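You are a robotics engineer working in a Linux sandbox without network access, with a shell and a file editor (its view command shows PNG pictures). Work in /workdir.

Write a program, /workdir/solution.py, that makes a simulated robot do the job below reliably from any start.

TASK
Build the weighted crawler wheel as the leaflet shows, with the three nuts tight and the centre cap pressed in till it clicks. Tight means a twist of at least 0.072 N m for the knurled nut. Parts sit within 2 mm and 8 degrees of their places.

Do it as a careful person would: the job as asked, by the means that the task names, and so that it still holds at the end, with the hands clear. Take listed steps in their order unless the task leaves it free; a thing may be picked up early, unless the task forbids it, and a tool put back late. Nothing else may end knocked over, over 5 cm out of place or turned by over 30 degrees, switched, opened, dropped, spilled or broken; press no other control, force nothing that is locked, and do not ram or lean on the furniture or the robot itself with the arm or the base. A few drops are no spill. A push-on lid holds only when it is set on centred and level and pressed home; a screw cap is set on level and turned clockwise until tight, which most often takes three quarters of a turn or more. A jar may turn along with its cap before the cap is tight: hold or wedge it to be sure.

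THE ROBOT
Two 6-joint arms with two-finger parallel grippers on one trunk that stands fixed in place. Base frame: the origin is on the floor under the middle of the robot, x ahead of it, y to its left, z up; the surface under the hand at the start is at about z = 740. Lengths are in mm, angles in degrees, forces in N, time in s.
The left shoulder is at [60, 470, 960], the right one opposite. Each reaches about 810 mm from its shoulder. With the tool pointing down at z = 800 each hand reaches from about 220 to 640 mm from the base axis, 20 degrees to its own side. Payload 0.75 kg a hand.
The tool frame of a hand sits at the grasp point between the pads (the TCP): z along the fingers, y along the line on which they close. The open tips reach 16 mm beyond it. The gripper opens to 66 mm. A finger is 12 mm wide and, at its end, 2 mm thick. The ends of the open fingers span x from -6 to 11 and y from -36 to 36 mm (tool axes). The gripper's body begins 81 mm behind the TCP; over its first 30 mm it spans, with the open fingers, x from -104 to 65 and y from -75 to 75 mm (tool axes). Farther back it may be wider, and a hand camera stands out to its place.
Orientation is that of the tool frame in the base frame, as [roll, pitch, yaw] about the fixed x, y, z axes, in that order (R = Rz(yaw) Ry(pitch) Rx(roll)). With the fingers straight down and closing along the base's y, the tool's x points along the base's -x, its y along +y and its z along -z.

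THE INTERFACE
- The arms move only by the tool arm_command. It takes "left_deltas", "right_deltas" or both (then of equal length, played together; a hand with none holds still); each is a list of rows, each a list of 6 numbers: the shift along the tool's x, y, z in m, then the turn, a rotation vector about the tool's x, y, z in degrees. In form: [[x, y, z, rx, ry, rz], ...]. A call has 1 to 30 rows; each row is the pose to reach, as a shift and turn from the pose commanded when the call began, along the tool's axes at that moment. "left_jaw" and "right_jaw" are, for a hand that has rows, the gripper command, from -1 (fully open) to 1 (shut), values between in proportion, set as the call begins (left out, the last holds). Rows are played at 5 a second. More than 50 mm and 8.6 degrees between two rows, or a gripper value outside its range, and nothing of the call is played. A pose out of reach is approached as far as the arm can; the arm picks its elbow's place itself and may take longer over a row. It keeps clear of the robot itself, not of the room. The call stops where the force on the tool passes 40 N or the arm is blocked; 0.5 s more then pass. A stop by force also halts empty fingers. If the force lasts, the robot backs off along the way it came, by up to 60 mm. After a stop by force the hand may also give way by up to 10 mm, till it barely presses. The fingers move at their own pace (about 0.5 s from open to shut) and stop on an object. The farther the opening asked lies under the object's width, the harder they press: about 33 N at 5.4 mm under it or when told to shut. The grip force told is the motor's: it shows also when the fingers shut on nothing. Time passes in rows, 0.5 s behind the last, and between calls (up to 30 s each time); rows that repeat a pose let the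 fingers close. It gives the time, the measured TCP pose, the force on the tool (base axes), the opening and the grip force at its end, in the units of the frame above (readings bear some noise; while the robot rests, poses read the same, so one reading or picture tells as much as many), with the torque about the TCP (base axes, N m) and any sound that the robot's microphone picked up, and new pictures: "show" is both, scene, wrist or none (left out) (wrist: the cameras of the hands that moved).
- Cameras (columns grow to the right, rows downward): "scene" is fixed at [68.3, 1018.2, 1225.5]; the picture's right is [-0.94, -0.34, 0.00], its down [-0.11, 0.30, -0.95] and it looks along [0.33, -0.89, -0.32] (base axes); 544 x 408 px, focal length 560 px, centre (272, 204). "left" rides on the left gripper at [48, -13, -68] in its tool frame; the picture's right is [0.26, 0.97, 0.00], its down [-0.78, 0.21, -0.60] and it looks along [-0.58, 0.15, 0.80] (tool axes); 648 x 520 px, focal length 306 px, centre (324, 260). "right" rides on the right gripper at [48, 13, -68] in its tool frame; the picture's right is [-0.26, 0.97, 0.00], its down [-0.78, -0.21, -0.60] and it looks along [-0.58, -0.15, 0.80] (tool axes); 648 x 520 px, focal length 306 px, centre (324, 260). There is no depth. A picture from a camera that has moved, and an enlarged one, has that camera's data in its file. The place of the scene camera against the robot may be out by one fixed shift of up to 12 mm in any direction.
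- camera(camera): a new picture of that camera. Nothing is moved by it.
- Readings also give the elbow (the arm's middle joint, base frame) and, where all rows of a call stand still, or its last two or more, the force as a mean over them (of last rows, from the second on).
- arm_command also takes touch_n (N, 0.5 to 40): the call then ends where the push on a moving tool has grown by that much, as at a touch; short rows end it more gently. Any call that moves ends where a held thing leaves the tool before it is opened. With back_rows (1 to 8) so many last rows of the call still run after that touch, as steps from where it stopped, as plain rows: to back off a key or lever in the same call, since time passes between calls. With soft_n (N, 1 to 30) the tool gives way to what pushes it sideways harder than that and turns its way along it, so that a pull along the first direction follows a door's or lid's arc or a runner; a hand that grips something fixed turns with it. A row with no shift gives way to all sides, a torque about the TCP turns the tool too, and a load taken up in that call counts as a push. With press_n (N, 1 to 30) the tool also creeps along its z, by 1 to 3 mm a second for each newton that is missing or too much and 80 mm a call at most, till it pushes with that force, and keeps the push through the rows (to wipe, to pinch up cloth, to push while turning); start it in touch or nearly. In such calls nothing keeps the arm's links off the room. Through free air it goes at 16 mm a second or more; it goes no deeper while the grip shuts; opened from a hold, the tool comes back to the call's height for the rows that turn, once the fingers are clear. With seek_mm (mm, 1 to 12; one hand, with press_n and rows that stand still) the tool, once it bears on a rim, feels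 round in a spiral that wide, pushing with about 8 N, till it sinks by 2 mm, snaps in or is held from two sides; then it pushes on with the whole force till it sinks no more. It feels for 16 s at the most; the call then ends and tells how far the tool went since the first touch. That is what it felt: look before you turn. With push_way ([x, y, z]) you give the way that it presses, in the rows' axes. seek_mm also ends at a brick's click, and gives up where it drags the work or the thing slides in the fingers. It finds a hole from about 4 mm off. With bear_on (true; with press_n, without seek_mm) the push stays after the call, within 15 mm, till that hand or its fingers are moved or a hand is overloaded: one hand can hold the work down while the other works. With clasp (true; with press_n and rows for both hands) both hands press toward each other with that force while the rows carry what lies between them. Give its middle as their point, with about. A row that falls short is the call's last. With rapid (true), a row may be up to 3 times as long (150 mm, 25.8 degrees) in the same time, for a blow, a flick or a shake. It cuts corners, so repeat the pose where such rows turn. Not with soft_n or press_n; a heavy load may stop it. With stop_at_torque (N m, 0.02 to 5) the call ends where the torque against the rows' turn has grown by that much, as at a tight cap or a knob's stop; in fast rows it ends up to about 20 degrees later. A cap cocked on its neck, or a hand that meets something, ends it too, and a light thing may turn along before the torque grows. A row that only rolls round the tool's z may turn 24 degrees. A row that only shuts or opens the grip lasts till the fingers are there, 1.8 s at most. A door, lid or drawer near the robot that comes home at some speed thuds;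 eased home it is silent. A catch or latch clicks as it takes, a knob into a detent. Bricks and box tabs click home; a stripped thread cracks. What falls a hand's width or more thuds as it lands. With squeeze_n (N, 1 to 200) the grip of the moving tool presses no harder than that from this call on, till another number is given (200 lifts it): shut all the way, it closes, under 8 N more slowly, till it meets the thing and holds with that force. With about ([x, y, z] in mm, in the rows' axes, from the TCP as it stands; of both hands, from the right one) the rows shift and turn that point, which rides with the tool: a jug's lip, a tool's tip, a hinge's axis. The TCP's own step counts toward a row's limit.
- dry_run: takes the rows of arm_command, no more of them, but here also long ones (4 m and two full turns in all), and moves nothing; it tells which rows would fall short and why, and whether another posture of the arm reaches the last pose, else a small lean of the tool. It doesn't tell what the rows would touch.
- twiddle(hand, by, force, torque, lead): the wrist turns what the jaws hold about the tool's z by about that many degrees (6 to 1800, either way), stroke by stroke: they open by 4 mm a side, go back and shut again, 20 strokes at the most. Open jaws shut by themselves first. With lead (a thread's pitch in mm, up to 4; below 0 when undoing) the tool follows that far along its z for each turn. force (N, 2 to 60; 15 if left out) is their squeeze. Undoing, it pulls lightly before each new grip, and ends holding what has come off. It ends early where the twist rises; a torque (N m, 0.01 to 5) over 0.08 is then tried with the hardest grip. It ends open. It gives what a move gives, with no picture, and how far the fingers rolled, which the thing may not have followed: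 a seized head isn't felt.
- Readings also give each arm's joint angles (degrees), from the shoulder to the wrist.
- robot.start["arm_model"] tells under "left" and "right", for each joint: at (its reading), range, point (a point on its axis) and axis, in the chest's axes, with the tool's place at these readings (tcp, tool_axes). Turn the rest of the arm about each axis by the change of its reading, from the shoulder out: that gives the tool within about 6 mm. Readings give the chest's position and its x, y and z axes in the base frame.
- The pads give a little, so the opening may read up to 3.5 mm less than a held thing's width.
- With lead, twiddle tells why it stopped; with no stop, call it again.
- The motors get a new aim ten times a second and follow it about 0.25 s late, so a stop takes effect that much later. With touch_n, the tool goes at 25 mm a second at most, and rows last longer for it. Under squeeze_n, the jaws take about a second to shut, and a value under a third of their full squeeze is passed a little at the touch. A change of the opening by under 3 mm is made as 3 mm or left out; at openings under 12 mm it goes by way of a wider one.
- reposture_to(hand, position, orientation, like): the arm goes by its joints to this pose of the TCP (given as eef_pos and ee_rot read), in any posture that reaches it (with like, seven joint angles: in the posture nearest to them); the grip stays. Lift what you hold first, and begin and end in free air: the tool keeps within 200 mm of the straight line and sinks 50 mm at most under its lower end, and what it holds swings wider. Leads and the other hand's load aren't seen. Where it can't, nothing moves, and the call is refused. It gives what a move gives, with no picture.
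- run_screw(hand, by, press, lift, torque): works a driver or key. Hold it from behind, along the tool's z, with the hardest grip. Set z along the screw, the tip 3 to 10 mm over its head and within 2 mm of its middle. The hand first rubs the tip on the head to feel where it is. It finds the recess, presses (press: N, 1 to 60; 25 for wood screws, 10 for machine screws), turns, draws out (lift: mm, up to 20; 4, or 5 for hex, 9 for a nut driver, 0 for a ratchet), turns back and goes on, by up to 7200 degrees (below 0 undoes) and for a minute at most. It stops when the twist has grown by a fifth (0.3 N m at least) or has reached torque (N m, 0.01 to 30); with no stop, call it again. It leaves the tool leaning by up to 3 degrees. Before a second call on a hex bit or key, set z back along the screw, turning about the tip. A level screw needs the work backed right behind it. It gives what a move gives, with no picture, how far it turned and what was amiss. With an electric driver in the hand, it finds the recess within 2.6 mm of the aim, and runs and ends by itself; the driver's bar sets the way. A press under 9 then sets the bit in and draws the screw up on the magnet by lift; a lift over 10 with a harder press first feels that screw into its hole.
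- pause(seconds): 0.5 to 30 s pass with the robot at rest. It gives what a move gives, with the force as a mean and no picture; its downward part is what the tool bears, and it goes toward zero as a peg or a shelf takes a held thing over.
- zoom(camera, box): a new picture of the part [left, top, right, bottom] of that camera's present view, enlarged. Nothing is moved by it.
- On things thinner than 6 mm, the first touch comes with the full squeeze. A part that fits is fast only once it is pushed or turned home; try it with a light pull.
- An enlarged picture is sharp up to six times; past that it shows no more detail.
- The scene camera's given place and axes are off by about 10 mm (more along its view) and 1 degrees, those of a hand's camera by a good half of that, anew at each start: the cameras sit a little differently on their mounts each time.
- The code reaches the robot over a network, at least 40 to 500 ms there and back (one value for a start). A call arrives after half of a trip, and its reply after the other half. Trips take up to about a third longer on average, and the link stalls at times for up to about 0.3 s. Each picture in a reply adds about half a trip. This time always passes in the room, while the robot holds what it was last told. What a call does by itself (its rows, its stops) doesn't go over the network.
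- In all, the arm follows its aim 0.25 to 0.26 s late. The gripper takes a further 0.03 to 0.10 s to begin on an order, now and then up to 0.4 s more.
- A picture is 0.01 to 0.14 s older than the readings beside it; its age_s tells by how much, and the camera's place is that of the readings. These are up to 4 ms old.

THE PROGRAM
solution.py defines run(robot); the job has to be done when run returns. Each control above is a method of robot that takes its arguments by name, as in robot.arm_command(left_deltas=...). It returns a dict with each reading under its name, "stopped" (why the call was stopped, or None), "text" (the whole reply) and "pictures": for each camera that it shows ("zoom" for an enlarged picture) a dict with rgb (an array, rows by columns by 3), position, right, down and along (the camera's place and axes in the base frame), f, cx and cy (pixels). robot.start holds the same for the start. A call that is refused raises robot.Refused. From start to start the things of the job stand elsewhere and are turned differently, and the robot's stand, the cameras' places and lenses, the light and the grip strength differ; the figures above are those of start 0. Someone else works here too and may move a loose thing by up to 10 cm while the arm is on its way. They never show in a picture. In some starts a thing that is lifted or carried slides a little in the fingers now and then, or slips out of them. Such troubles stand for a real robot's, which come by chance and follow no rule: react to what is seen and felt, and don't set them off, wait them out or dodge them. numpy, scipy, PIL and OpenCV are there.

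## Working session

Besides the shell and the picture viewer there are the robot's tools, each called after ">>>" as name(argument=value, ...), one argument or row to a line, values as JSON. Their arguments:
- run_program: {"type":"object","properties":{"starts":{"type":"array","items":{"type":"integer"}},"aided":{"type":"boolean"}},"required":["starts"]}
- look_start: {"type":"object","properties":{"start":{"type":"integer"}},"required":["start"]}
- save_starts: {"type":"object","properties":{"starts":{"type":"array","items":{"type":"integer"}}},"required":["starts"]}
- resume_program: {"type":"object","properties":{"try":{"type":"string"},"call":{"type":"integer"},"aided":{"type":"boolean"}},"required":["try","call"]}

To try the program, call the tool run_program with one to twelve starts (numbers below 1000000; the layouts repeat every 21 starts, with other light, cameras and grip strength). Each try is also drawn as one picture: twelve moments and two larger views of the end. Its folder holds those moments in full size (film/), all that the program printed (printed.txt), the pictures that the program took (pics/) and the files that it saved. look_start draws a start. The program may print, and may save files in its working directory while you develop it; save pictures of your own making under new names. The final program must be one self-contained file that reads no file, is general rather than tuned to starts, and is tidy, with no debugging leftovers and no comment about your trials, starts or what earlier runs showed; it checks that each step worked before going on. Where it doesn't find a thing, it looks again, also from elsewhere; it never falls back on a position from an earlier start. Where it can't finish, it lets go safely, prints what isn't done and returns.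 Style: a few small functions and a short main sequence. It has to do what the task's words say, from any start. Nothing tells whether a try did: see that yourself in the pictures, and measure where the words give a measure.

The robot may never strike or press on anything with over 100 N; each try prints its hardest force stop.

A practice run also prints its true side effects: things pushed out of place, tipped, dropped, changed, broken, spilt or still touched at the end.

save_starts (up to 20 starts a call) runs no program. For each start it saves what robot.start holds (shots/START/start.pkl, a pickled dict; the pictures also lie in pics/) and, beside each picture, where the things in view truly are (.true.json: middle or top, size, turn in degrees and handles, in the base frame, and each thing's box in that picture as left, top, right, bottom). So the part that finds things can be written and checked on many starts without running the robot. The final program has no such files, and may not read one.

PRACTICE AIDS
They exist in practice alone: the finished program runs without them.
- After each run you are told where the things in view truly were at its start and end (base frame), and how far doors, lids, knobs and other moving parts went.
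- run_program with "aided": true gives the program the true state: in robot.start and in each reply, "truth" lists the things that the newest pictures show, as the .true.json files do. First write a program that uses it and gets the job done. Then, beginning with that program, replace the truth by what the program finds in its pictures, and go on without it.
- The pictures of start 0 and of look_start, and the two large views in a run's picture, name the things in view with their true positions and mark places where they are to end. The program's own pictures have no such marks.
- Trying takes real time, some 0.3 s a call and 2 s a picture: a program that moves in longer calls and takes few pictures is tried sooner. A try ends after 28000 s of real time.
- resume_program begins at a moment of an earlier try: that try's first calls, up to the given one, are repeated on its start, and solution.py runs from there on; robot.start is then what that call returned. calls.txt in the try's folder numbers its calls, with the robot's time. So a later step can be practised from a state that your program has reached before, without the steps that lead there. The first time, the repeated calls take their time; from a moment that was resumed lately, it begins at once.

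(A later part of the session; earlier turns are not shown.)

```bash
cd /workdir; cat src/c_vision.py src/d_cell.py
```

```text
# ---------------------------------------------------------------- measuring in pictures

FREE = np.array([20., 20, 20, 30, 30, 30])
RESTING = np.array([20., 20, 6, 30, 30, 30])
UPRIGHT = np.array([20., 20, 2, .7, .7, 30])


class View:
    """What a hand camera sees, or would see, at some joint readings."""

    def __init__(self, arm, q, rgb=None, f=306, cx=324, cy=260):
        self.rgb, self.f, self.centre = rgb, f, np.array([cx, cy]) - .5
        self.arm, self.q, self.opening, self.tool = arm, q, arm.opening, arm.true(q)
        self.camera = self.tool @ arm.mount
        self.load = arm.load and (arm.load.shape, arm.load.grip)

    def project(self, points):
        local = carry(inv(self.camera), points)
        return local[..., :2] / np.maximum(local[..., 2:], 1e-3) * self.f + self.centre

    def plane(self, corner, pitch):
        """The homography to the picture from a level grid with its first point at the corner."""
        lens = np.c_[self.f * np.eye(3, 2), (*self.centre, 1)]
        return lens @ (inv(self.camera) @ shift(corner))[:3, (0, 1, 3)] * (pitch, pitch, 1)

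    def hides(self, points, margin=.6):
        """Which points lie outside the picture, behind a finger or behind what the fingers hold."""
        hidden = (abs(self.project(points) - (323.5, 259.5)) > (320, 256)).any(1)
        points, eye = carry(inv(self.tool), points), origin(self.arm.mount)
        if self.opening is not None:
            hidden |= behind_fingers(points, eye, self.opening, margin)
        if self.load:
            shape, grip = self.load
            hidden |= shape.hides(carry(inv(grip), points), carry(inv(grip), [eye])[0], margin)
        return hidden

    def outline(self, shape, T):
        """The visible edge points of a shape: in space, in the picture, and their normals there."""
        edges = shape.edges(origin(inv(T) @ self.camera))
        points = carry(T, edges[:, :3])
        seen = ~self.hides(points)
        points, at = points[seen], self.project(points[seen])
        along = self.project(points + .01 * edges[seen, 3:] @ T[:3, :3].T) - at
        return points, at, along[:, ::-1] * (1, -1) / (norm(along, axis=1, keepdims=True) + 1e-12)

    def nearest_edges(self, at, normal, span):
        """The offset along each normal to the best edge nearby, and how clear that edge is (0 to 1)."""
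        steps = np.arange(-span - 1.5, span + 1.6, .5)
        spots = at[:, None] + steps[:, None] * normal[:, None]
        along = normal[:, None, ::-1] * (1, -1)
        image = self.rgb.astype(np.float32)
        profile = np.mean([cv2.remap(image, np.float32(spots + k * along), None, cv2.INTER_LINEAR,
                                     borderMode=cv2.BORDER_REPLICATE) for k in np.linspace(-2.4, 2.4, 5)], 0)
        profile = cv2.GaussianBlur(profile, (7, 1), 1.4)
        slope = norm(profile[:, 2:] - profile[:, :-2], axis=2)
        peak = (slope[:, 1:-1] >= slope[:, :-2]) & (slope[:, 1:-1] > slope[:, 2:])
        contrast = peak * slope[:, 1:-1] / (profile[:, 2:-2].mean(2) + 25)
        best = np.argmax(np.sqrt(contrast) * np.exp(-.5 * (steps[2:-2] / span)**2), 1)
        rows = np.arange(len(at))
        a, b, c = (slope[rows, best + k] for k in range(3))
        offset = steps[best + 2] + np.clip(.25 * (a - c) / np.minimum(a - 2 * b + c, -1e-6), -.5, .5)
        return offset, np.clip((contrast[rows, best] - .02) / .05, 0, 1)


def refine(sights, T, doubt=FREE, spans=(10, 7, 5, 3, 2, 2), prior=None):
    """Fit the pose T to the edges in the (view, shape) pairs; `doubt` is how far it may be from the prior.

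    Gives the pose and the share of the edge points that found a clear edge."""
    prior, middle = T if prior is None else prior, sights[0][1].middle[None]
    for span in spans:
        centre, slopes, offsets, weights = carry(T, middle)[0], [], [], []
        for view, shape in sights:
            points, at, normal = view.outline(shape, T)
            if len(points) < 8:
                return T, 0.0
            offset, weight = view.nearest_edges(at, normal, span)
            nudged = carry(nudge(.01 * np.eye(6), centre), points)
            slopes.append(((view.project(nudged) - at) * normal).sum(2).T / .01)
            offsets.append(offset)
            weights.append(weight)
        J, offset, weight = np.vstack(slopes), np.concatenate(offsets), np.concatenate(weights)
        gone = np.r_[centre - carry(prior, middle)[0], rotvec(T @ inv(prior))]
        step, scale = np.zeros(6), max(.6, span / 4)
        for _ in range(5):
            w = weight / (1 + ((J @ step - offset) / scale)**2) * 30 / (len(offset) * scale**2)
            step = np.linalg.solve(J.T * w @ J + np.diag(doubt**-2.), J.T * w @ offset - gone / doubt**2)
        T = nudge(step, centre) @ T
    return T, float(np.mean(weight * np.exp(-.5 * ((J @ step - offset) / 1.2)**2)))


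def candidates(view, shape, poses, reach):
    """Slide each pose on the level by up to `reach` mm to where its edges match the picture best; best first."""
    centre = carry(poses[0], shape.fixed[:, :3]).mean(0)
    per_mm = view.f / norm(centre - origin(view.camera))
    size = np.hypot(shape.radius, shape.height / 2) + 3
    fine = min(per_mm * 1.5, 12 / size**.55)
    half, wide = int(1.3 * size * fine) + 4, int((1.3 * size + reach) * fine) + 4
    plane = view.plane(centre - (wide / fine, wide / fine, 0), 1 / fine)
    image = cv2.GaussianBlur(np.log(view.rgb.astype(np.float32) + 20), (0, 0), max(.5, .5 * per_mm / fine))
    image = cv2.warpPerspective(image, plane, (2 * wide + 1,) * 2, flags=cv2.INTER_LINEAR | cv2.WARP_INVERSE_MAP,
                                borderMode=cv2.BORDER_REPLICATE)
    gx, gy = cv2.Sobel(image, -1, 1, 0) / 8, cv2.Sobel(image, -1, 0, 1) / 8
    field = np.dstack([(gx * gx - gy * gy).sum(2), 2 * (gx * gy).sum(2)])
    field = cv2.GaussianBlur(field / ((gx * gx + gy * gy).sum(2)[..., None] + .05**2), (0, 0), .7)
    found = []
    for T in poses:
        _, at, normal = view.outline(shape, T)
        if len(at) >= 8:
            spots, ahead = cv2.perspectiveTransform(np.array([at, at + normal[:, ::-1] * (1, -1)]), inv(plane))
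            u, v = np.clip(np.round(spots).astype(int) + half - wide, 0, 2 * half).T
            template = np.zeros((2 * half + 1, 2 * half + 1, 2), np.float32)
            np.add.at(template, (v, u), polar(-1, 2 * heading(ahead - spots))[:, :2] / (len(u) + 10))
            _, score, _, where = cv2.minMaxLoc(cv2.matchTemplate(field, template, cv2.TM_CCORR))
            found.append((score, shift((*np.add(where, half - wide) / fine, 0)) @ T))
    return [T for _, T in sorted(found, key=lambda pair: -pair[0])] or [poses[0]]


def snap(arm, point=None, width=None):
    """A picture from the hand; with a point, enlarged so that it spans about `width` mm there."""
    if point is None:
        picture = arm.robot.camera(camera=arm.side)['pictures'][arm.side]
    else:
        local = carry(inv(arm.pose @ arm.mount), [point])[0]
        half = np.array([324, 260]) * np.clip(306 * width / local[2] / 520, 1 / 5, 1)
        at = np.clip(local[:2] / local[2] * 306 + (324, 260), half, (648, 520) - half)
        picture = arm.robot.zoom(camera=arm.side, box=np.r_[at - half, at + half].tolist())['pictures']['zoom']
    q = inverse(arm.side, camera_pose(picture) @ inv(arm.told_mount))
    return View(arm, q, *(picture[key] for key in ('rgb', 'f', 'cx', 'cy')))


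def locate(view, shape, poses, reach, doubt=FREE):
    """The best fit of a shape near the given poses, and its score."""
    fits = [refine([(view, shape)], T, doubt) for T in candidates(view, shape, poses, reach)[:4]]
    return max(fits, key=lambda fit: fit[1])


def find_mount(arm):
    """Learn where the camera really sits on the hand, from the fingers at three openings."""
    views, fits = {}, []
    for opening in (15, 40, 66):
        arm.jaws(opening)
        views[arm.opening] = view = snap(arm, origin(arm.pose @ up(5)), 110)
        view.camera, view.opening = arm.told_mount, None
    for start in grid((-5, 5), (-5, 5), (-6, 6)).T:
        sights = [(view, finger_outline(opening, origin(arm.told_mount) - start)) for opening, view in views.items()]
        fits.append(refine(sights, shift(start), np.array([9, 9, 9, .4, .4, .4]), (45, 30, 20, 12, 6, 3, 2), np.eye(4)))
    fingers, score = max(fits, key=lambda fit: fit[1])
    arm.mount = inv(fingers) @ arm.told_mount
    return score


# ---------------------------------------------------------------- the kinds of parts and the bench

ALL_ROUND = np.arange(0, 360, 15)


class Kind:
    """A kind of part: how it looks, how it may be held, and where it goes on the barrel.

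    `area` bounds the patch of its colour in a picture of the bench. `width` is what the fingers span and `hold` the
    place on the part that they aim at. `repeat` is the turn after which it looks the same (0 if round). It meets the
    wheel at the height `entry`, is led in by `depth` and ends at `rest`. `shows` is how the wheel looks from then on."""

    def __init__(self, name, shape, colour, area, width, hold, yaws=ALL_ROUND, repeat=0, reversible=False, slant=0,
                 places=((0, 0, 0),), entry=0.0, depth=0, rest=0.0, shows=None):
        self.name, self.shape, self.colour, self.area, self.width = name, shape, colour, area, width
        self.repeat, self.reversible, self.small = repeat, reversible, bool(shape.radius < 10)
        self.places, self.shows = np.array(places, float), shows
        self.entry, self.depth, self.rest = entry, depth, rest
        yaw, pitch, bite = grid(yaws, range(-180, 180, 5) if self.small else range(-50, 51, 5), (1.5, 3, 4.5))
        aims = np.where(abs(pitch[:, None]) > 100, shape.middle, (0, *hold))
        self.grips = rz(yaw) @ shift(aims) @ ry(180 - pitch) @ up(bite) @ shift(-TIP)
        self.direct = abs(pitch) <= slant
        skin = hand_skin(width)
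        stands = (carry(self.grips, skin)[..., 2] > np.where(skin[:, 2] < -45, 7, .5)).all(1)
        self.costs = (100 * ~self.direct + 150 * ~stands + 250 * (abs(pitch) > 135) + .2 * abs(pitch) - 8 * bite
                      + 30 * (yaw % 60 > 0) * (repeat == 60))

    def turned_over(self, T):
        return T @ up(self.shape.height) @ rx(180)


BARRELS = Kind('barrel', BARREL, 'dark', (1700, 6500), 54.5, (0, 17), repeat=120, slant=50)
HUBS = Kind('hex hub', HUB, 'blue', (80, 800), 12.5, (0, 23), yaws=range(0, 360, 30), repeat=60, reversible=True,
            entry=DECK, depth=7, rest=4)
SLUGS = Kind('brass slug', SLUG, 'brass', (60, 900), 11, (0, 27), reversible=True, places=BORES,
             entry=DECK, depth=10, rest=3.5)
FACES = Kind('spoked face', FACE, 'grey', (1200, 4500), 54.6, (0, 9.5), repeat=120,
             entry=STUD_TIP, depth=20, rest=DECK, shows=FACED)
TYRES = Kind('tyre', TYRE, 'dark', (6500, 28000), 32, (44.4, 31), entry=38, depth=21, rest=1)
RINGS = Kind('bead ring', RING, 'red', (1100, 4500), 12.2, (24.8, 5.3), repeat=120, reversible=True,
             yaws=np.add.outer((0, 120, 240), (-60, -45, -30, -15, 0)).ravel(), entry=STUD_TIP, depth=8, rest=FACE_TOP, shows=RINGED)
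NUTS = Kind('knurled nut', NUT, 'steel', (90, 600), 13, (0, 7.5), places=STUDS, entry=STUD_TIP, rest=49.6)
CAPS = Kind('centre cap', CAP, 'red', (110, 800), 15.8, (0, 20), entry=FACE_TOP, rest=FACE_TOP - 6)
BY_SIZE = TYRES, RINGS, FACES, CAPS, HUBS, SLUGS, NUTS

CORNER, PITCH, CELLS = np.array([150, -660]), 2, (350, 660)


def cells(points):
    """The squares of the bench's map under these points."""
    return np.clip(np.round((points[..., :2] - CORNER) / PITCH), 0, np.subtract(CELLS, 1)).astype(np.int32)


def lookup(chart, points):
    return chart[tuple(np.moveaxis(cells(points), -1, 0))]


def grown(chart, margin):
    size = 2 * int(margin / PITCH) + 1
    return cv2.dilate(chart, cv2.getStructuringElement(cv2.MORPH_ELLIPSE, (size, size)))


def footprint(points):
    """The squares of the map within the outline of the points."""
    return cv2.fillConvexPoly(np.zeros(CELLS, np.uint8), cv2.convexHull(cells(points)[:, ::-1].copy()), 1)


class Part:
    """A part where it was last seen; while it is held, `grip` is its pose in the tool's frame."""

    def __init__(self, kind, pose):
        self.kind, self.shape, self.pose, self.grip, self.score = kind, kind.shape, pose, None, 0.0

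    @property
    def middle(self):
        return origin(self.pose @ shift(self.shape.middle))


class Cell:
    """All that is known: the arms, the bench's heights, the loose parts and the wheel as far as it is built."""

    def __init__(self, robot):
        self.arms = [Arm(robot, side) for side in SHOULDER]
        for arm in self.arms:
            arm.pair = self.arms
        self.ground = np.full(CELLS, TABLE, np.float32)
        self.ground[:(STAND[0] - CORNER[0]) // PITCH] = STAND[1]
        self.barrel, self.loose, self.fitted = None, [], []
        self.sightings, self.places, self.setbacks, self.missed = [], [], 0, LOOKOUTS.mean(0) + (70, -30, 0)

    def things(self, without=None):
        """The shapes and poses of the loose parts, the barrel and all that is on it."""
        things = [(part.shape, part.pose) for part in self.loose if part is not without]
        if self.barrel not in (None, without):
            things += [(BARREL, self.barrel.pose)] + [(kind.shape, self.barrel.pose @ T) for kind, T in self.fitted]
        return things

    def guide(self, shape=None):
        """A shape in the barrel's frame, or else the wheel as it shows now, hidden where the fitted parts hide it."""
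        nuts = [crown(NUT, T) for kind, T in self.fitted if kind is NUTS and not shape]
        shape = shape or [BARREL, *(kind.shows for kind, _ in self.fitted if kind.shows)][-1]
        cores = [core + np.r_[origin(T)[:2], 0, 0, T[2, 3], T[2, 3]] for kind, T in self.fitted for core in kind.shape.cores]
        return Shape([shape.fixed, *nuts], shape.tubes, shape.cores + cores)

    def lose(self, part):
        """Forget a part that is no longer where it was."""
        self.loose, self.missed = [other for other in self.loose if other is not part], part.middle

    def relief(self, without=None):
        """The heights of the bench with everything on it."""
        heights = self.ground.copy()
        for shape, T in self.things(without):
            for points in shape.pieces:
                heights = np.maximum(heights, footprint(carry(T, points)) * np.float32(carry(T, points)[:, 2].max()))
        return heights


# ---------------------------------------------------------------- moving about and learning the arms' errors

def headroom(cell, arm, T):
    """How far the hand at T, with what it holds, is above the cruising height and the leaflet."""
    points = hand_skin(arm.opening)
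    if arm.load:
        points = np.vstack([points, carry(arm.load.grip, arm.load.shape.skin)])
    points = carry(T, points)
    return (points[..., 2] - np.maximum(CRUISE, lookup(cell.ground, points) + 20)).min(-1)


def raised(cell, arm, T):
    return up(np.maximum(0, -headroom(cell, arm, T))) @ T


def rise(cell, arm, **options):
    if headroom(cell, arm, arm.pose) < -6:
        arm.line(raised(cell, arm, arm.pose), speed=15, **options)


def swing(cell, arm, T, **options):
    """Go over to T, or above it, at the cruising height or higher."""
    rise(cell, arm)
    if arm.unsure:
        arm.posture(np.clip(arm.q, LOWEST, HIGHEST))
    goal = arm.joints(raised(cell, arm, T))
    count = 1 + int((abs(goal - arm.q) / (4, 4, 6, 7, 7, 7)).max())
    way = arm.joints(raised(cell, arm, arm.true(np.linspace(arm.q, goal, count + 1)[1:])))
    arm.follow(np.clip(way, LOWEST - 3, HIGHEST + 2), **options)


def stance(arm, bearing, reach, tilt=0, z=950):
    """A pose in front of the shoulder; the bearing counts toward the middle of the bench."""
    shoulder = SHOULDER[arm.side]
    return pointing(arm.side, shoulder * (1, 1, 0) + polar(reach, -np.sign(shoulder[1]) * bearing, z), tilt)


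def park(cell, arm):
    if not arm.parked:
        swing(cell, arm, stance(arm, 14, 290))
    arm.parked = True


def travel(cell, arm, T, **options):
    """Swing over to T once the other arm is out of the way."""
    park(cell, cell.arms[arm is cell.arms[0]])
    arm.parked = False
    swing(cell, arm, T, **options)


def descend(arm, T):
    """Go down the last bit to T, and again if the readings show too much of a miss."""
    lead = np.zeros(3)
    for heights in ((8, 3, 0), (5, 5, 2, 0), (5, 5, 2, 0), (5, 5, 2, 0)):
        arm.line(*up(np.array(heights)) @ shift(lead) @ T)
        miss = origin(arm.pose @ shift(TIP)) - origin(T @ shift(TIP))
        dbg('      descend', miss)
        if norm(miss) < 1.7:
            return
        lead -= np.clip(miss, -3, 3) / 2


def viewpoints(cell, arm, point, distances, count):
    """Reachable poses that point the hand at a point, as unlike each other as may be."""
    tilt, sway, spin, distance = grid(range(-10, 50, 10), (-25, -12, 0, 12, 25), range(-120, 121, 30), distances)
    poses = pointing(arm.side, point, tilt, sway, spin) @ up(-distance)
    slant = lean(poses @ ry(160))
    poses = poses[(slack(arm.joints(poses)) > 1) & (headroom(cell, arm, poses) > 0) & (slant < 42)]
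    if not len(poses):
        return []
    spread = arm.joints(poses) * (3, 3, 1.5, 1, 1, .4)
    chosen = [np.argmin(norm(spread - spread.mean(0), axis=1))]
    while len(chosen) < count:
        chosen.append(np.argmax(norm(spread[:, None] - spread[chosen], axis=2).min(1)))
    return [poses[k] for k in chosen[:1] + sorted(chosen[1:], key=lambda k: spread[k, 5])]


def calibrate(cell):
    """Fit both arms' joint errors, and each place of the barrel, to all sightings of the barrel."""
    doubt = np.tile([2.] * 6 + [.7] * 6, 2)

    def misfit(x):
        out = [x[:24] / doubt]
        for arm, error in zip(cell.arms, x[:24].reshape(2, 12)):
            mine = [s[1:] for s in cell.sightings if s[0] == arm.side]
            if mine:
                place, q, seen = map(np.array, zip(*mine))
                at = x[24:].reshape(-1, 3)[place]
                deck = shift(at * (1, 1, 0)) @ up(TABLE + DECK) @ rz(at[:, 2])
                expected = inv(arm.true(q, error) @ arm.mount) @ deck
                off, far = origin(expected) - origin(seen), norm(origin(seen), axis=1, keepdims=True)
                off -= .6 * origin(seen) * (off * origin(seen)).sum(1, keepdims=True) / far**2
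                twist = (rotvec(inv(expected) @ seen) + 60) % 120 - 60
                out += [(off / (.002 * far)).ravel(), (twist / (.001 * far)).ravel()]
        return np.concatenate(out)

    x = least_squares(misfit, np.r_[cell.arms[0].error, cell.arms[1].error, np.ravel(cell.places)], loss='soft_l1',
                      f_scale=2, max_nfev=40).x
    cell.arms[0].error, cell.arms[1].error, cell.places = x[:12], x[12:24], list(x[24:].reshape(-1, 3))
    cell.barrel.pose = shift((*x[-3:-1], TABLE)) @ rz(x[-1])
    dbg('   rms', misfit(x)[24:].std(), cell.places[-1])


def study_barrel(cell, arm, distances, count):
    """Look at the barrel from several sides and learn the arm's errors from that."""
    good, deck = 0, origin(cell.barrel.pose @ up(DECK))
    for T in viewpoints(cell, arm, deck, distances, count):
        travel(cell, arm, shift(origin(cell.barrel.pose @ up(DECK)) - deck) @ T, opening=66)
        first = not any(s[0] == arm.side for s in cell.sightings)
        for width, reach, turns in ((95, 25, [0]), (190, 60, range(0, 120, 8)), (300, 110, range(0, 120, 8)))[first:]:
            view = snap(arm, origin(cell.barrel.pose @ up(DECK)), width)
            seen, score = locate(view, cell.guide(), cell.barrel.pose @ rz(np.array(turns)), reach)
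            dbg('barrel', arm.side, width, score, origin(seen), lean(seen))
            if score > .5:
                place = np.r_[origin(seen)[:2], heading(seen[:, 0])]
                if not cell.places or not first and norm(place - cell.places[-1]) > 20:
                    cell.places.append(place)
                cell.sightings.append((arm.side, len(cell.places) - 1, view.q, inv(view.camera) @ seen @ up(DECK)))
                calibrate(cell)
                good += 1
                break
    if good < 3:
        raise Trouble(f'the {arm.side} camera does not see the barrel well')
```

```bash
cd /workdir; cat src/e_survey.py src/f_handle.py
```

```text
# ---------------------------------------------------------------- finding the parts

LOOKOUTS = np.array([(x, y, TABLE) for y, way in ((-130, -1), (-410, 1), (410, -1), (130, 1))
                     for x in (270, 400, 530, 670)[::way]])


def look_at(cell, arm, point):
    """Turn the camera on a point of the bench, past the fingers and from as steeply as the arm can manage."""
    tilt, spin, distance = grid(range(-10, 50, 5), range(-60, 61, 15), (300, 340, 380))
    aims = shift(carry(arm.mount, np.outer(distance, (0, -.37, .93))))
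    poses = pointing(arm.side, point, tilt, 0, spin) @ inv(aims)
    cost = abs(tilt) + abs(distance - 340) / 6 + abs(spin - 50 * np.sin(2 * cell.setbacks)) / 3
    travel(cell, arm, poses[np.argmin(cost + 100 * np.maximum(0, 5 - slack(arm.joints(poses))))], opening=66)


def tones(rgb):
    """Redness, yellowness and lightness."""
    return np.log(np.float32(rgb) + 8) @ np.array([[1, 0, 0], [-1, 1, 1], [0, -1, 0]], np.float32)


def flatten(view):
    """The picture's tones laid on the bench's map, against those of the wood, which the arm keeps; and what it covers."""
    spots = np.dstack([*(np.indices(CELLS) * PITCH + CORNER[:, None, None]), np.full(CELLS, BOARD)])
    rays = origin(view.camera) - spots
    seen = (rays[..., 2] > .6 * norm(rays, axis=2)) & (spots[..., 0] > STAND[0] + 15)
    seen[seen] = ~view.hides(spots[seen], 3)
    flat = cv2.warpPerspective(tones(view.rgb), view.plane(spots[0, 0], PITCH)[:, (1, 0, 2)], CELLS[::-1],
                               flags=cv2.INTER_LINEAR | cv2.WARP_INVERSE_MAP)
    light = flat[seen & (flat[..., 2] > np.percentile(flat[seen, 2], 90) - .5)]
    warmth = light[:, 0] + light[:, 1]
    view.arm.wood = np.median(light[abs(warmth - np.percentile(warmth, 88)) < .1], 0)
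    return flat - view.arm.wood, seen


def opened(mask, margin):
    """A mask without what is thinner than twice the margin."""
    return grown(1 - grown(np.uint8(mask == 0), margin), margin)


def closed(mask, margin):
    return 1 - opened(mask == 0, margin)


def colours(view):
    """Which squares of the bench's map show which colour in a picture; the leaflet and all behind it is paper."""
    flat, seen = flatten(view)
    red, yellow, light = np.moveaxis(flat, -1, 0)
    neutral = np.hypot(red + .1, yellow + .2) < .1
    paper = opened(seen & neutral & (light > -.6), 6)
    paper[:(BACK - CORNER[0]) // PITCH] = 0
    paper = grown(closed(np.maximum.accumulate(paper), 50), 2) > 0
    masks = {'board': np.hypot(red + .38, yellow + .32) < .14, 'wood': (abs(red) < .12) & (abs(yellow) < .17) & ~neutral,
             'red': (red > .7) & (yellow < .1), 'blue': yellow < -.52, 'grey': neutral & (light > -.7),
             'brass': (yellow - red / 2 > .16) & (red < .36),
             'dark': (light < -.65) & (abs(red + .1) < .2) & (abs(yellow + .1) < .3)}
    masks['steel'] = masks['dark'] | neutral & (light < -.2)
    _, labels, stats, _ = cv2.connectedComponentsWithStats(closed(seen & (masks['blue'] | masks['brass'] & (light > -.4)), 4))
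    leads = grown(np.uint8((stats[labels, 2:4].max(-1) * PITCH > 70) & (labels > 0)), 4)
    wood = opened(seen & (light > -.5) & (masks['board'] | masks['wood']), 8)
    bench = (footprint(np.argwhere(wood) * PITCH + CORNER) > leads) & seen & ~paper
    return {'seen': seen, 'paper': paper & seen, **{name: mask & bench for name, mask in masks.items()}}


def along_ray(view, points, z):
    """Where the camera's rays through the points meet a level."""
    eye = origin(view.camera)
    return eye + (points - eye) * (z - eye[2]) / (points[..., 2:] - eye[2])


def blobs(cell, view, masks, kind):
    """The middles of the patches that could be a part of this kind, and are no known part."""
    known = np.zeros(CELLS, np.uint8)
    for shape, T in cell.things():
        known |= footprint(along_ray(view, carry(T, shape.skin), BOARD))
    mask = opened(closed(masks[kind.colour], 2 if kind.small else 4) > grown(known, 6), 2)
    _, labels, stats, centres = cv2.connectedComponentsWithStats(mask)
    cut = set(labels[grown(np.uint8(~masks['seen']), 2) > 0]) if kind.small else ()
    for k, (*_, width, height, area) in enumerate(stats * (1, 1, PITCH, PITCH, PITCH**2)):
        if k and k not in cut and kind.area[0] < area < kind.area[1] and max(width, height) < 4 * kind.shape.radius + 40:
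            yield along_ray(view, np.r_[centres[k, ::-1] * PITCH + CORNER, BOARD], 743 + min(kind.shape.height, 24) / 2)


def chart(cell, pictures):
    """Enter the boards, the holders on them and the leaflet into the bench's map."""
    votes = {name: sum(np.int32(masks[name]) for masks in pictures) for name in pictures[0]}
    boards = np.zeros(CELLS, np.uint8)
    for outline in cv2.findContours(opened(votes['board'] > votes['wood'], 4), cv2.RETR_EXTERNAL, cv2.CHAIN_APPROX_NONE)[0]:
        if cv2.contourArea(outline) * PITCH**2 > 3000:
            cv2.fillConvexPoly(boards, np.int32(cv2.boxPoints(cv2.minAreaRect(outline)).round()), 1)
    holders = opened((votes['wood'] > votes['board']) > grown(1 - boards, 8), 2)
    behind = np.cumsum(np.maximum.accumulate(opened(2 * votes['paper'] > votes['seen'], 8)), 0) * PITCH
    heights = [grown(boards, 2) * BOARD, holders * (BOARD + 9), TABLE + LEAFLET_SLOPE * np.minimum(behind, 200)]
    cell.ground = np.float32(np.max([cell.ground, *heights], 0))


def upright(T, shape):
    """The pose with its lean taken out, about the shape's middle."""
    return shift(origin(T @ shift(shape.middle))) @ rz(heading(T[:, 0])) @ shift(-shape.middle)


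def rested(kind, T):
    """A measured pose put into the form that the grips are laid out for."""
    if kind.reversible and lean(T) > 120:
        T = kind.turned_over(T)
    if lean(T) < (18 if kind.small else 2):
        return upright(T, kind.shape)
    return T @ rz(heading(T[2, :2])) if kind.small and not kind.repeat else T


def guesses(kind, middle, usual):
    """The usual ways, or the less usual ones, in which a part may rest with its middle at a point."""
    turns = rz(np.arange(0, kind.repeat or 1, 10))
    if kind.small:
        yaw, pitch = grid(range(0, 180 if kind.reversible else 360, 15), [90] if usual else [25, 50, 70, 110, 135, 160])
        turns = np.concatenate([turns @ ry(0 if usual else 180), rz(yaw) @ ry(pitch) @ rz(30)])
    elif not usual:
        turns = (turn(polar(14, ALL_ROUND[::3]))[:, None] @ turns).reshape(-1, 4, 4)
    return shift(middle) @ turns @ shift(-kind.shape.middle)


def span(shape):
    return 2.4 * np.hypot(shape.radius, shape.height / 2) + 12


def steely(view, T):
    """Tells whether the picture is the colour of steel where a nut at T would be."""
    inside = cv2.fillConvexPoly(np.uint8(0 * view.rgb[..., 0]), cv2.convexHull(np.int32(view.project(carry(T, NUT.skin)))), 1)
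    return inside.any() and norm((np.median(tones(view.rgb[inside > 0]), 0) - view.arm.wood)[:2] - (-.06, -.16)) < .125


def unstriped(view, point):
    """The picture with little left of a nut but its outline and its ends, since its knurls pass for edges."""
    size = 2 * int(1.25 * view.f / norm(point - origin(view.camera))) + 1
    dull = cv2.morphologyEx(view.rgb, cv2.MORPH_OPEN, cv2.getStructuringElement(cv2.MORPH_ELLIPSE, (size, size)))
    warmth = np.clip(70 + 2 * (view.rgb + 8.) @ (1, 0, -np.exp(view.arm.wood[:2].sum() - .3)), 0, 255)
    return np.dstack([warmth, warmth, dull.mean(2)])


def observe(arm, part, reach=14, bar=.55):
    """Measure how a loose part rests; tells whether it was seen with a score over the bar."""
    middle = np.maximum(part.middle, (-np.inf, -np.inf, TABLE + 3))
    view = snap(arm, middle, span(part.shape) + 1.5 * reach)
    T, score = locate(view, part.shape, guesses(part.kind, middle, True), reach, RESTING)
    first = score
    if .3 < score < .7:
        other, rival = locate(view, part.shape, guesses(part.kind, middle, False), reach, RESTING)
        T, score = (other, rival) if rival > max(score + .05, .7 * part.kind.small) else (T, score)
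    if part.kind is NUTS and score < .82 and not steely(view, T):
        score = -score
    elif part.kind is NUTS and 45 < lean(T) < 135:
        raw, view.rgb = view.rgb, unstriped(view, middle)
        T, score = locate(view, NUT, guesses(NUTS, middle, True), reach, RESTING); view.rgb = raw
    dbg('   observe', part.kind.name, arm.side, first, score if score > bar else -abs(score), origin(T @ shift(part.shape.middle)), origin(T @ shift(part.shape.middle)) - part.middle, lean(T), nearest_truth(part.kind, T)); show(view, [(part.shape, T)])
    if score > bar:
        part.pose, part.score = rested(part.kind, T), score
    return score > bar


def nearest_arm(cell, point):
    return min(cell.arms, key=lambda arm: norm(point - SHOULDER[arm.side]))


def search(cell, point, kinds, bar=.69):
    """Look at a point of the bench and enter the new parts of these kinds that show there; gives the colours seen."""
    arm = nearest_arm(cell, point)
    look_at(cell, arm, point)
    view = snap(arm)
    masks = colours(view)
    for kind in kinds:
        for middle in blobs(cell, view, masks, kind):
            part = Part(kind, shift(middle - kind.shape.middle))
            if observe(arm, part, 12 + kind.shape.radius / 2, bar if kind.small else .55) and not any(
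                    shape is part.shape and norm(origin(T @ shift(shape.middle)) - part.middle) < 2 * shape.radius + 6
                    for shape, T in cell.things()):
                cell.loose.append(part)
    return masks


def survey(cell):
    """Look over the whole bench for the parts and for what stands in the way."""
    chart(cell, [search(cell, point, BY_SIZE) for point in LOOKOUTS])


def find(cell, kind):
    """The most clearly seen loose part of a kind. If none is known, search, beginning where a part was last missed."""
    for bar in .69, .6:
        for point in [None, *sorted(LOOKOUTS, key=lambda point: norm(point - cell.missed))]:
            if point is not None:
                search(cell, point, [kind], bar)
            known = [part for part in cell.loose if part.kind is kind]
            if known:
                return max(known, key=lambda part: part.score)
        cell.setbacks += 1
    raise Trouble(f'no {kind.name} is to be seen')


def learn_arms(cell):
    """Learn how each camera sits on its hand, find the barrel, and learn the joints' errors from it."""
    cell.barrel, cell.sightings, cell.places = None, [], []
    for arm in cell.arms:
        arm.error = np.zeros(12)
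        arm.posture(arm.joints(stance(arm, 14, 290 + 15 * cell.setbacks)))
        arm.parked = True
        if find_mount(arm) < .6:
            raise Trouble(f'the {arm.side} camera does not see its fingers well')
    cell.barrel, cell.loose = find(cell, BARRELS), []
    cell.barrel.pose = shift((*cell.barrel.middle[:2], TABLE))
    for arm in sorted(cell.arms, key=lambda arm: arm.parked):
        study_barrel(cell, arm, (90, 130, 170), 5)


# ---------------------------------------------------------------- picking up and putting down

def intrusion(heights, tools, opening, margin):
    """How deep the hand would dip into the things on the bench, if they were wider by the margin."""
    skin = hand_skin(opening)
    points = carry(tools, skin)
    needed = np.where(skin[:, 2] < -45, lookup(grown(heights, margin + 10), points) + 5,
                      lookup(grown(heights, margin), points))
    return (needed + .4 - points[..., 2]).max(-1, initial=0)


def gape(kind):
    """The opening at which the fingers go round a part."""
    return min(66, kind.width + (9 if kind.small else 14))


def strain(q):
    """A cost for joints near their limits or far from an easy posture."""
    return 3 * np.maximum(0, 5 - slack(q)) + .03 * abs(q[..., 5]) + .05 * abs(q[..., 3])


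def open_spots(heights, arm, radius):
    """Points of the bare table, away from the site and at an easy reach, with room for a part."""
    x, y = grid(range(260, 520, 12), range(-468, 469, 12))
    spots = np.c_[x, y, 0 * x + TABLE]
    unease = abs(norm((spots - SHOULDER[arm.side])[:, :2], axis=1) - 450)
    for margin in (25, 8):
        free = ((lookup(grown(heights, radius + margin), spots) < TABLE + 1) & (unease < 140) & (abs(y) < 490 - radius)
                & (norm((spots - SITE)[:, :2], axis=1) > 85 + margin + radius))
        if free.any():
            break
    return spots[free][np.argsort(unease[free])[:200]]


def choose_grip(cell, part, whim, inertia=.03):
    """The best arm and the number of the best grip for a part as it rests.

    `whim` stirs the choice, and `inertia` is the cost of moving the joints."""
    kind, options = part.kind, []
    skin = carry(part.pose, part.shape.skin)
    floor = skin[:, 2].min()
    heights = cell.relief(without=part)
    cramped = {arm: len(open_spots(heights, arm, part.shape.radius)) < 5 for arm in cell.arms}
    heights = heights - max(0, lookup(cell.ground, skin).min() - floor)
    heights = np.where(heights > floor + 3.5, heights, floor).astype(np.float32)
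    for arm, pose in product(cell.arms, [part.pose] + [kind.turned_over(part.pose)] * (kind.reversible and kind.small)):
        tools = pose @ kind.grips
        q = arm.joints(tools)
        fit = np.flatnonzero((tools[:, 2, 2] < -.55) & (abs(tools[:, 2, 1]) < .3) & (slack(q) > 0)
                             & (slack(arm.joints(up(45) @ tools)) > 0))
        cost = (kind.costs[fit] + strain(q[fit]) + 40 * abs(tools[fit, 2, 1]) + inertia * norm(q[fit] - arm.q, axis=1)
                + 150 * intrusion(heights, tools[fit], gape(kind), 2) + 3 * intrusion(heights, tools[fit], gape(kind), 6)
                + 8 * np.sin(np.radians(q[fit, 5] + 137 * whim)) * bool(whim) + 50 * cramped[arm])
        options += [(cost[k], arm, fit[k], pose) for k in np.argsort(cost)[:1] if cost[k] < 700]
    if not options:
        part.score -= .2
        raise Trouble(f'the {kind.name} cannot be reached where it lies')
    cost, arm, number, part.pose = min(options, key=lambda option: option[0])
    dbg('grip for', kind.name, arm.side, cost, 'direct', kind.direct[number], 'tilt', lean(part.pose @ kind.grips[number] @ ry(180)), arm.joints(part.pose @ kind.grips[number]))
    return arm, number


def hover(cell, part):
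    """Bring a hand over a part and measure it from there; gives the arm and the number of the grip to use."""
    misses = 0
    arm, number = choose_grip(cell, part, cell.setbacks)
    for look in range(6):
        travel(cell, arm, part.pose @ part.kind.grips[number], opening=max(gape(part.kind), 44))
        seen, looker = observe(arm, part), arm
        misses += not seen
        if misses > 1:
            break
        arm, number = choose_grip(cell, part, cell.setbacks + misses, .03 + .1 * look * seen)
        change = inv(arm.pose) @ part.pose @ part.kind.grips[number]
        if seen and arm is looker and lean(change) < 11 and norm(rotvec(change)) < 35:
            return arm, number
        if seen and arm is looker and look > 2:
            travel(cell, arm, part.pose @ part.kind.grips[number])
            return arm, number
    cell.lose(part)
    raise Trouble(f'the {part.kind.name} is not where it was')


def check_grip(arm):
    """Measure how the part sits in the fingers; tells whether it was seen there."""
    holds(arm)
    part = arm.load
    view = snap(arm, origin(arm.pose @ part.grip @ shift(part.shape.middle)), span(part.shape))
    view.tool, view.camera, view.load = np.eye(4), arm.mount, None
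    swung = nudge(np.outer((0, -8, 8), (0, 0, 0, 0, 1, 0)), TIP) @ part.grip
    doubt = np.array([5, .4 if part.kind.small else 3, 3, 1.5, 15, 2 if part.kind.small else 10])
    grip, score = max((refine([(view, part.shape)], T, doubt, prior=part.grip)
                       for T in [part.grip] + candidates(view, part.shape, swung, 6)), key=lambda fit: fit[1])
    dbg('   grip', score, arm.opening, origin(grip), origin(grip) - origin(part.grip), rotvec(grip @ inv(part.grip))); show(view, [(part.shape, grip)])
    if score > .35:
        part.grip = grip
    return score > .35


def gripping(arm, kind):
    return -5 < arm.opening - kind.width < 3


def holds(arm):
    if not gripping(arm, arm.load.kind):
        raise Trouble(f'the {arm.load.kind.name} is not in the fingers')


def pick(cell, part):
    """Take a loose part; gives the arm and whether its grip will do for fitting the part."""
    arm, number = hover(cell, part)
    tool = part.pose @ part.kind.grips[number]
    arm.line(raised(cell, arm, tool), up(14) @ tool, opening=gape(part.kind))
    descend(arm, tool)
    arm.jaws(0, rows=4)
    part.grip = inv(arm.pose) @ part.pose
    part.grip[1, 3] -= origin(inv(arm.pose) @ tool)[1]
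    arm.load, arm.snapped = part, False
    dbg('   shut', arm.opening)
    holds(arm)
    arm.line(up(5) @ arm.pose, up(12) @ arm.pose, raised(cell, arm, up(13) @ arm.pose))
    holds(arm)
    return arm, part.kind.direct[number]


def let_go(cell, arm, gap):
    """Open the fingers by that much more than the part's width, and rise."""
    part, arm.load = arm.load, None
    part.pose = arm.pose @ part.grip
    arm.jaws(min(66, part.kind.width + gap), squeeze_n=200)
    dbg('   opened', arm.opening)
    arm.line(up(5) @ arm.pose, up(12) @ arm.pose, raised(cell, arm, up(30) @ arm.pose))


def grip_yaw(part):
    """The turn about the part's axis at which the fingers hold it."""
    return heading(inv(part.grip)[:, 1]) - 90


def choose_place(cell, arm, spots=None):
    """Where to put the held part: upright if the grip allows, else lying so that a slanted grip can stand it up next,
    else back where it came from."""
    part, heights = arm.load, cell.relief(without=arm.load)
    spots = open_spots(heights, arm, part.shape.radius) if spots is None else spots
    number, yaw, spin = grid(range(len(spots)), ALL_ROUND, (0, 180)).reshape(3, -1)
    places = shift(spots[number.astype(int)]) @ rz(yaw)
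    lying = up(part.kind.width / 2) @ ry(-90) @ shift(-part.shape.middle)
    for rest in (np.eye(4), ry(5), lying)[:1 + 2 * part.kind.small]:
        poses = places @ rest @ rz(spin - grip_yaw(part))
        tools = [poses @ inv(part.grip)]
        if rest is lying:
            tools.append(places @ up(5) @ ry(135) @ shift(-TIP))
        cost = .1 * norm(arm.joints(tools[0]) - arm.q, axis=1) + sum(strain(arm.joints(T)) for T in tools)
        if part.kind is BARRELS:  # a stud that points away from the robot would leave no good hold for its nut
            cost += 3 * abs(heading(poses[:, :, 0]) % 120 - 67)
        fit = np.flatnonzero(np.all([slack(arm.joints(up(h) @ T)) > 1 + 5 * (rest is lying) for T in tools for h in (0, 60)], 0))
        fit = fit[np.argsort(cost[fit])[:600]]
        fit = fit[sum(intrusion(heights, up(1.5) @ T[fit], gape(part.kind), 6) for T in tools) == 0]
        if len(fit):
            return poses[fit[0]]
    return part.pose


def put_down(cell, arm, spots=None):
    part, pose = arm.load, choose_place(cell, arm, spots)
    dbg('put', origin(pose), lean(pose), arm.joints(pose @ inv(part.grip)))
    travel(cell, arm, pose @ inv(part.grip))
    check_grip(arm)
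    arm.line(*up(np.array([14, 8, 4, 2, 0, -2])) @ pose @ inv(part.grip))
    dbg('   down', origin(arm.pose @ part.grip) - origin(pose))
    let_go(cell, arm, 7)
    part.pose = rested(part.kind, part.pose)


def fetch(cell, kind):
    """Get a part into a hand in a grip that will do for fitting it, by way of the table if need be."""
    part = find(cell, kind)
    for _ in range(5):
        arm, direct = pick(cell, part)
        if direct:
            return arm
        put_down(cell, arm)
    raise Trouble(f'the {kind.name} could not be got into a good grip')


def free_hand(cell, arm):
    """Put down what a hand still holds, or look below it for what it has lost."""
    if arm.load and gripping(arm, arm.load.kind):
        put_down(cell, arm)
    elif arm.load:
        look_below(cell, arm)


def look_below(cell, arm):
    """Look for a part that has slipped out of the fingers."""
    part, arm.load = arm.load, None
    below = origin(arm.pose @ part.grip @ shift(part.shape.middle))
    below[2] = lookup(cell.relief(without=part), below) + min(part.shape.radius, part.shape.height / 2)
    part.pose = shift(below - part.shape.middle)
    rise(cell, arm)
    arm.line(up(40) @ arm.pose, opening=66)
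    if part is not cell.barrel and not observe(arm, part, 35):
        cell.lose(part)
```

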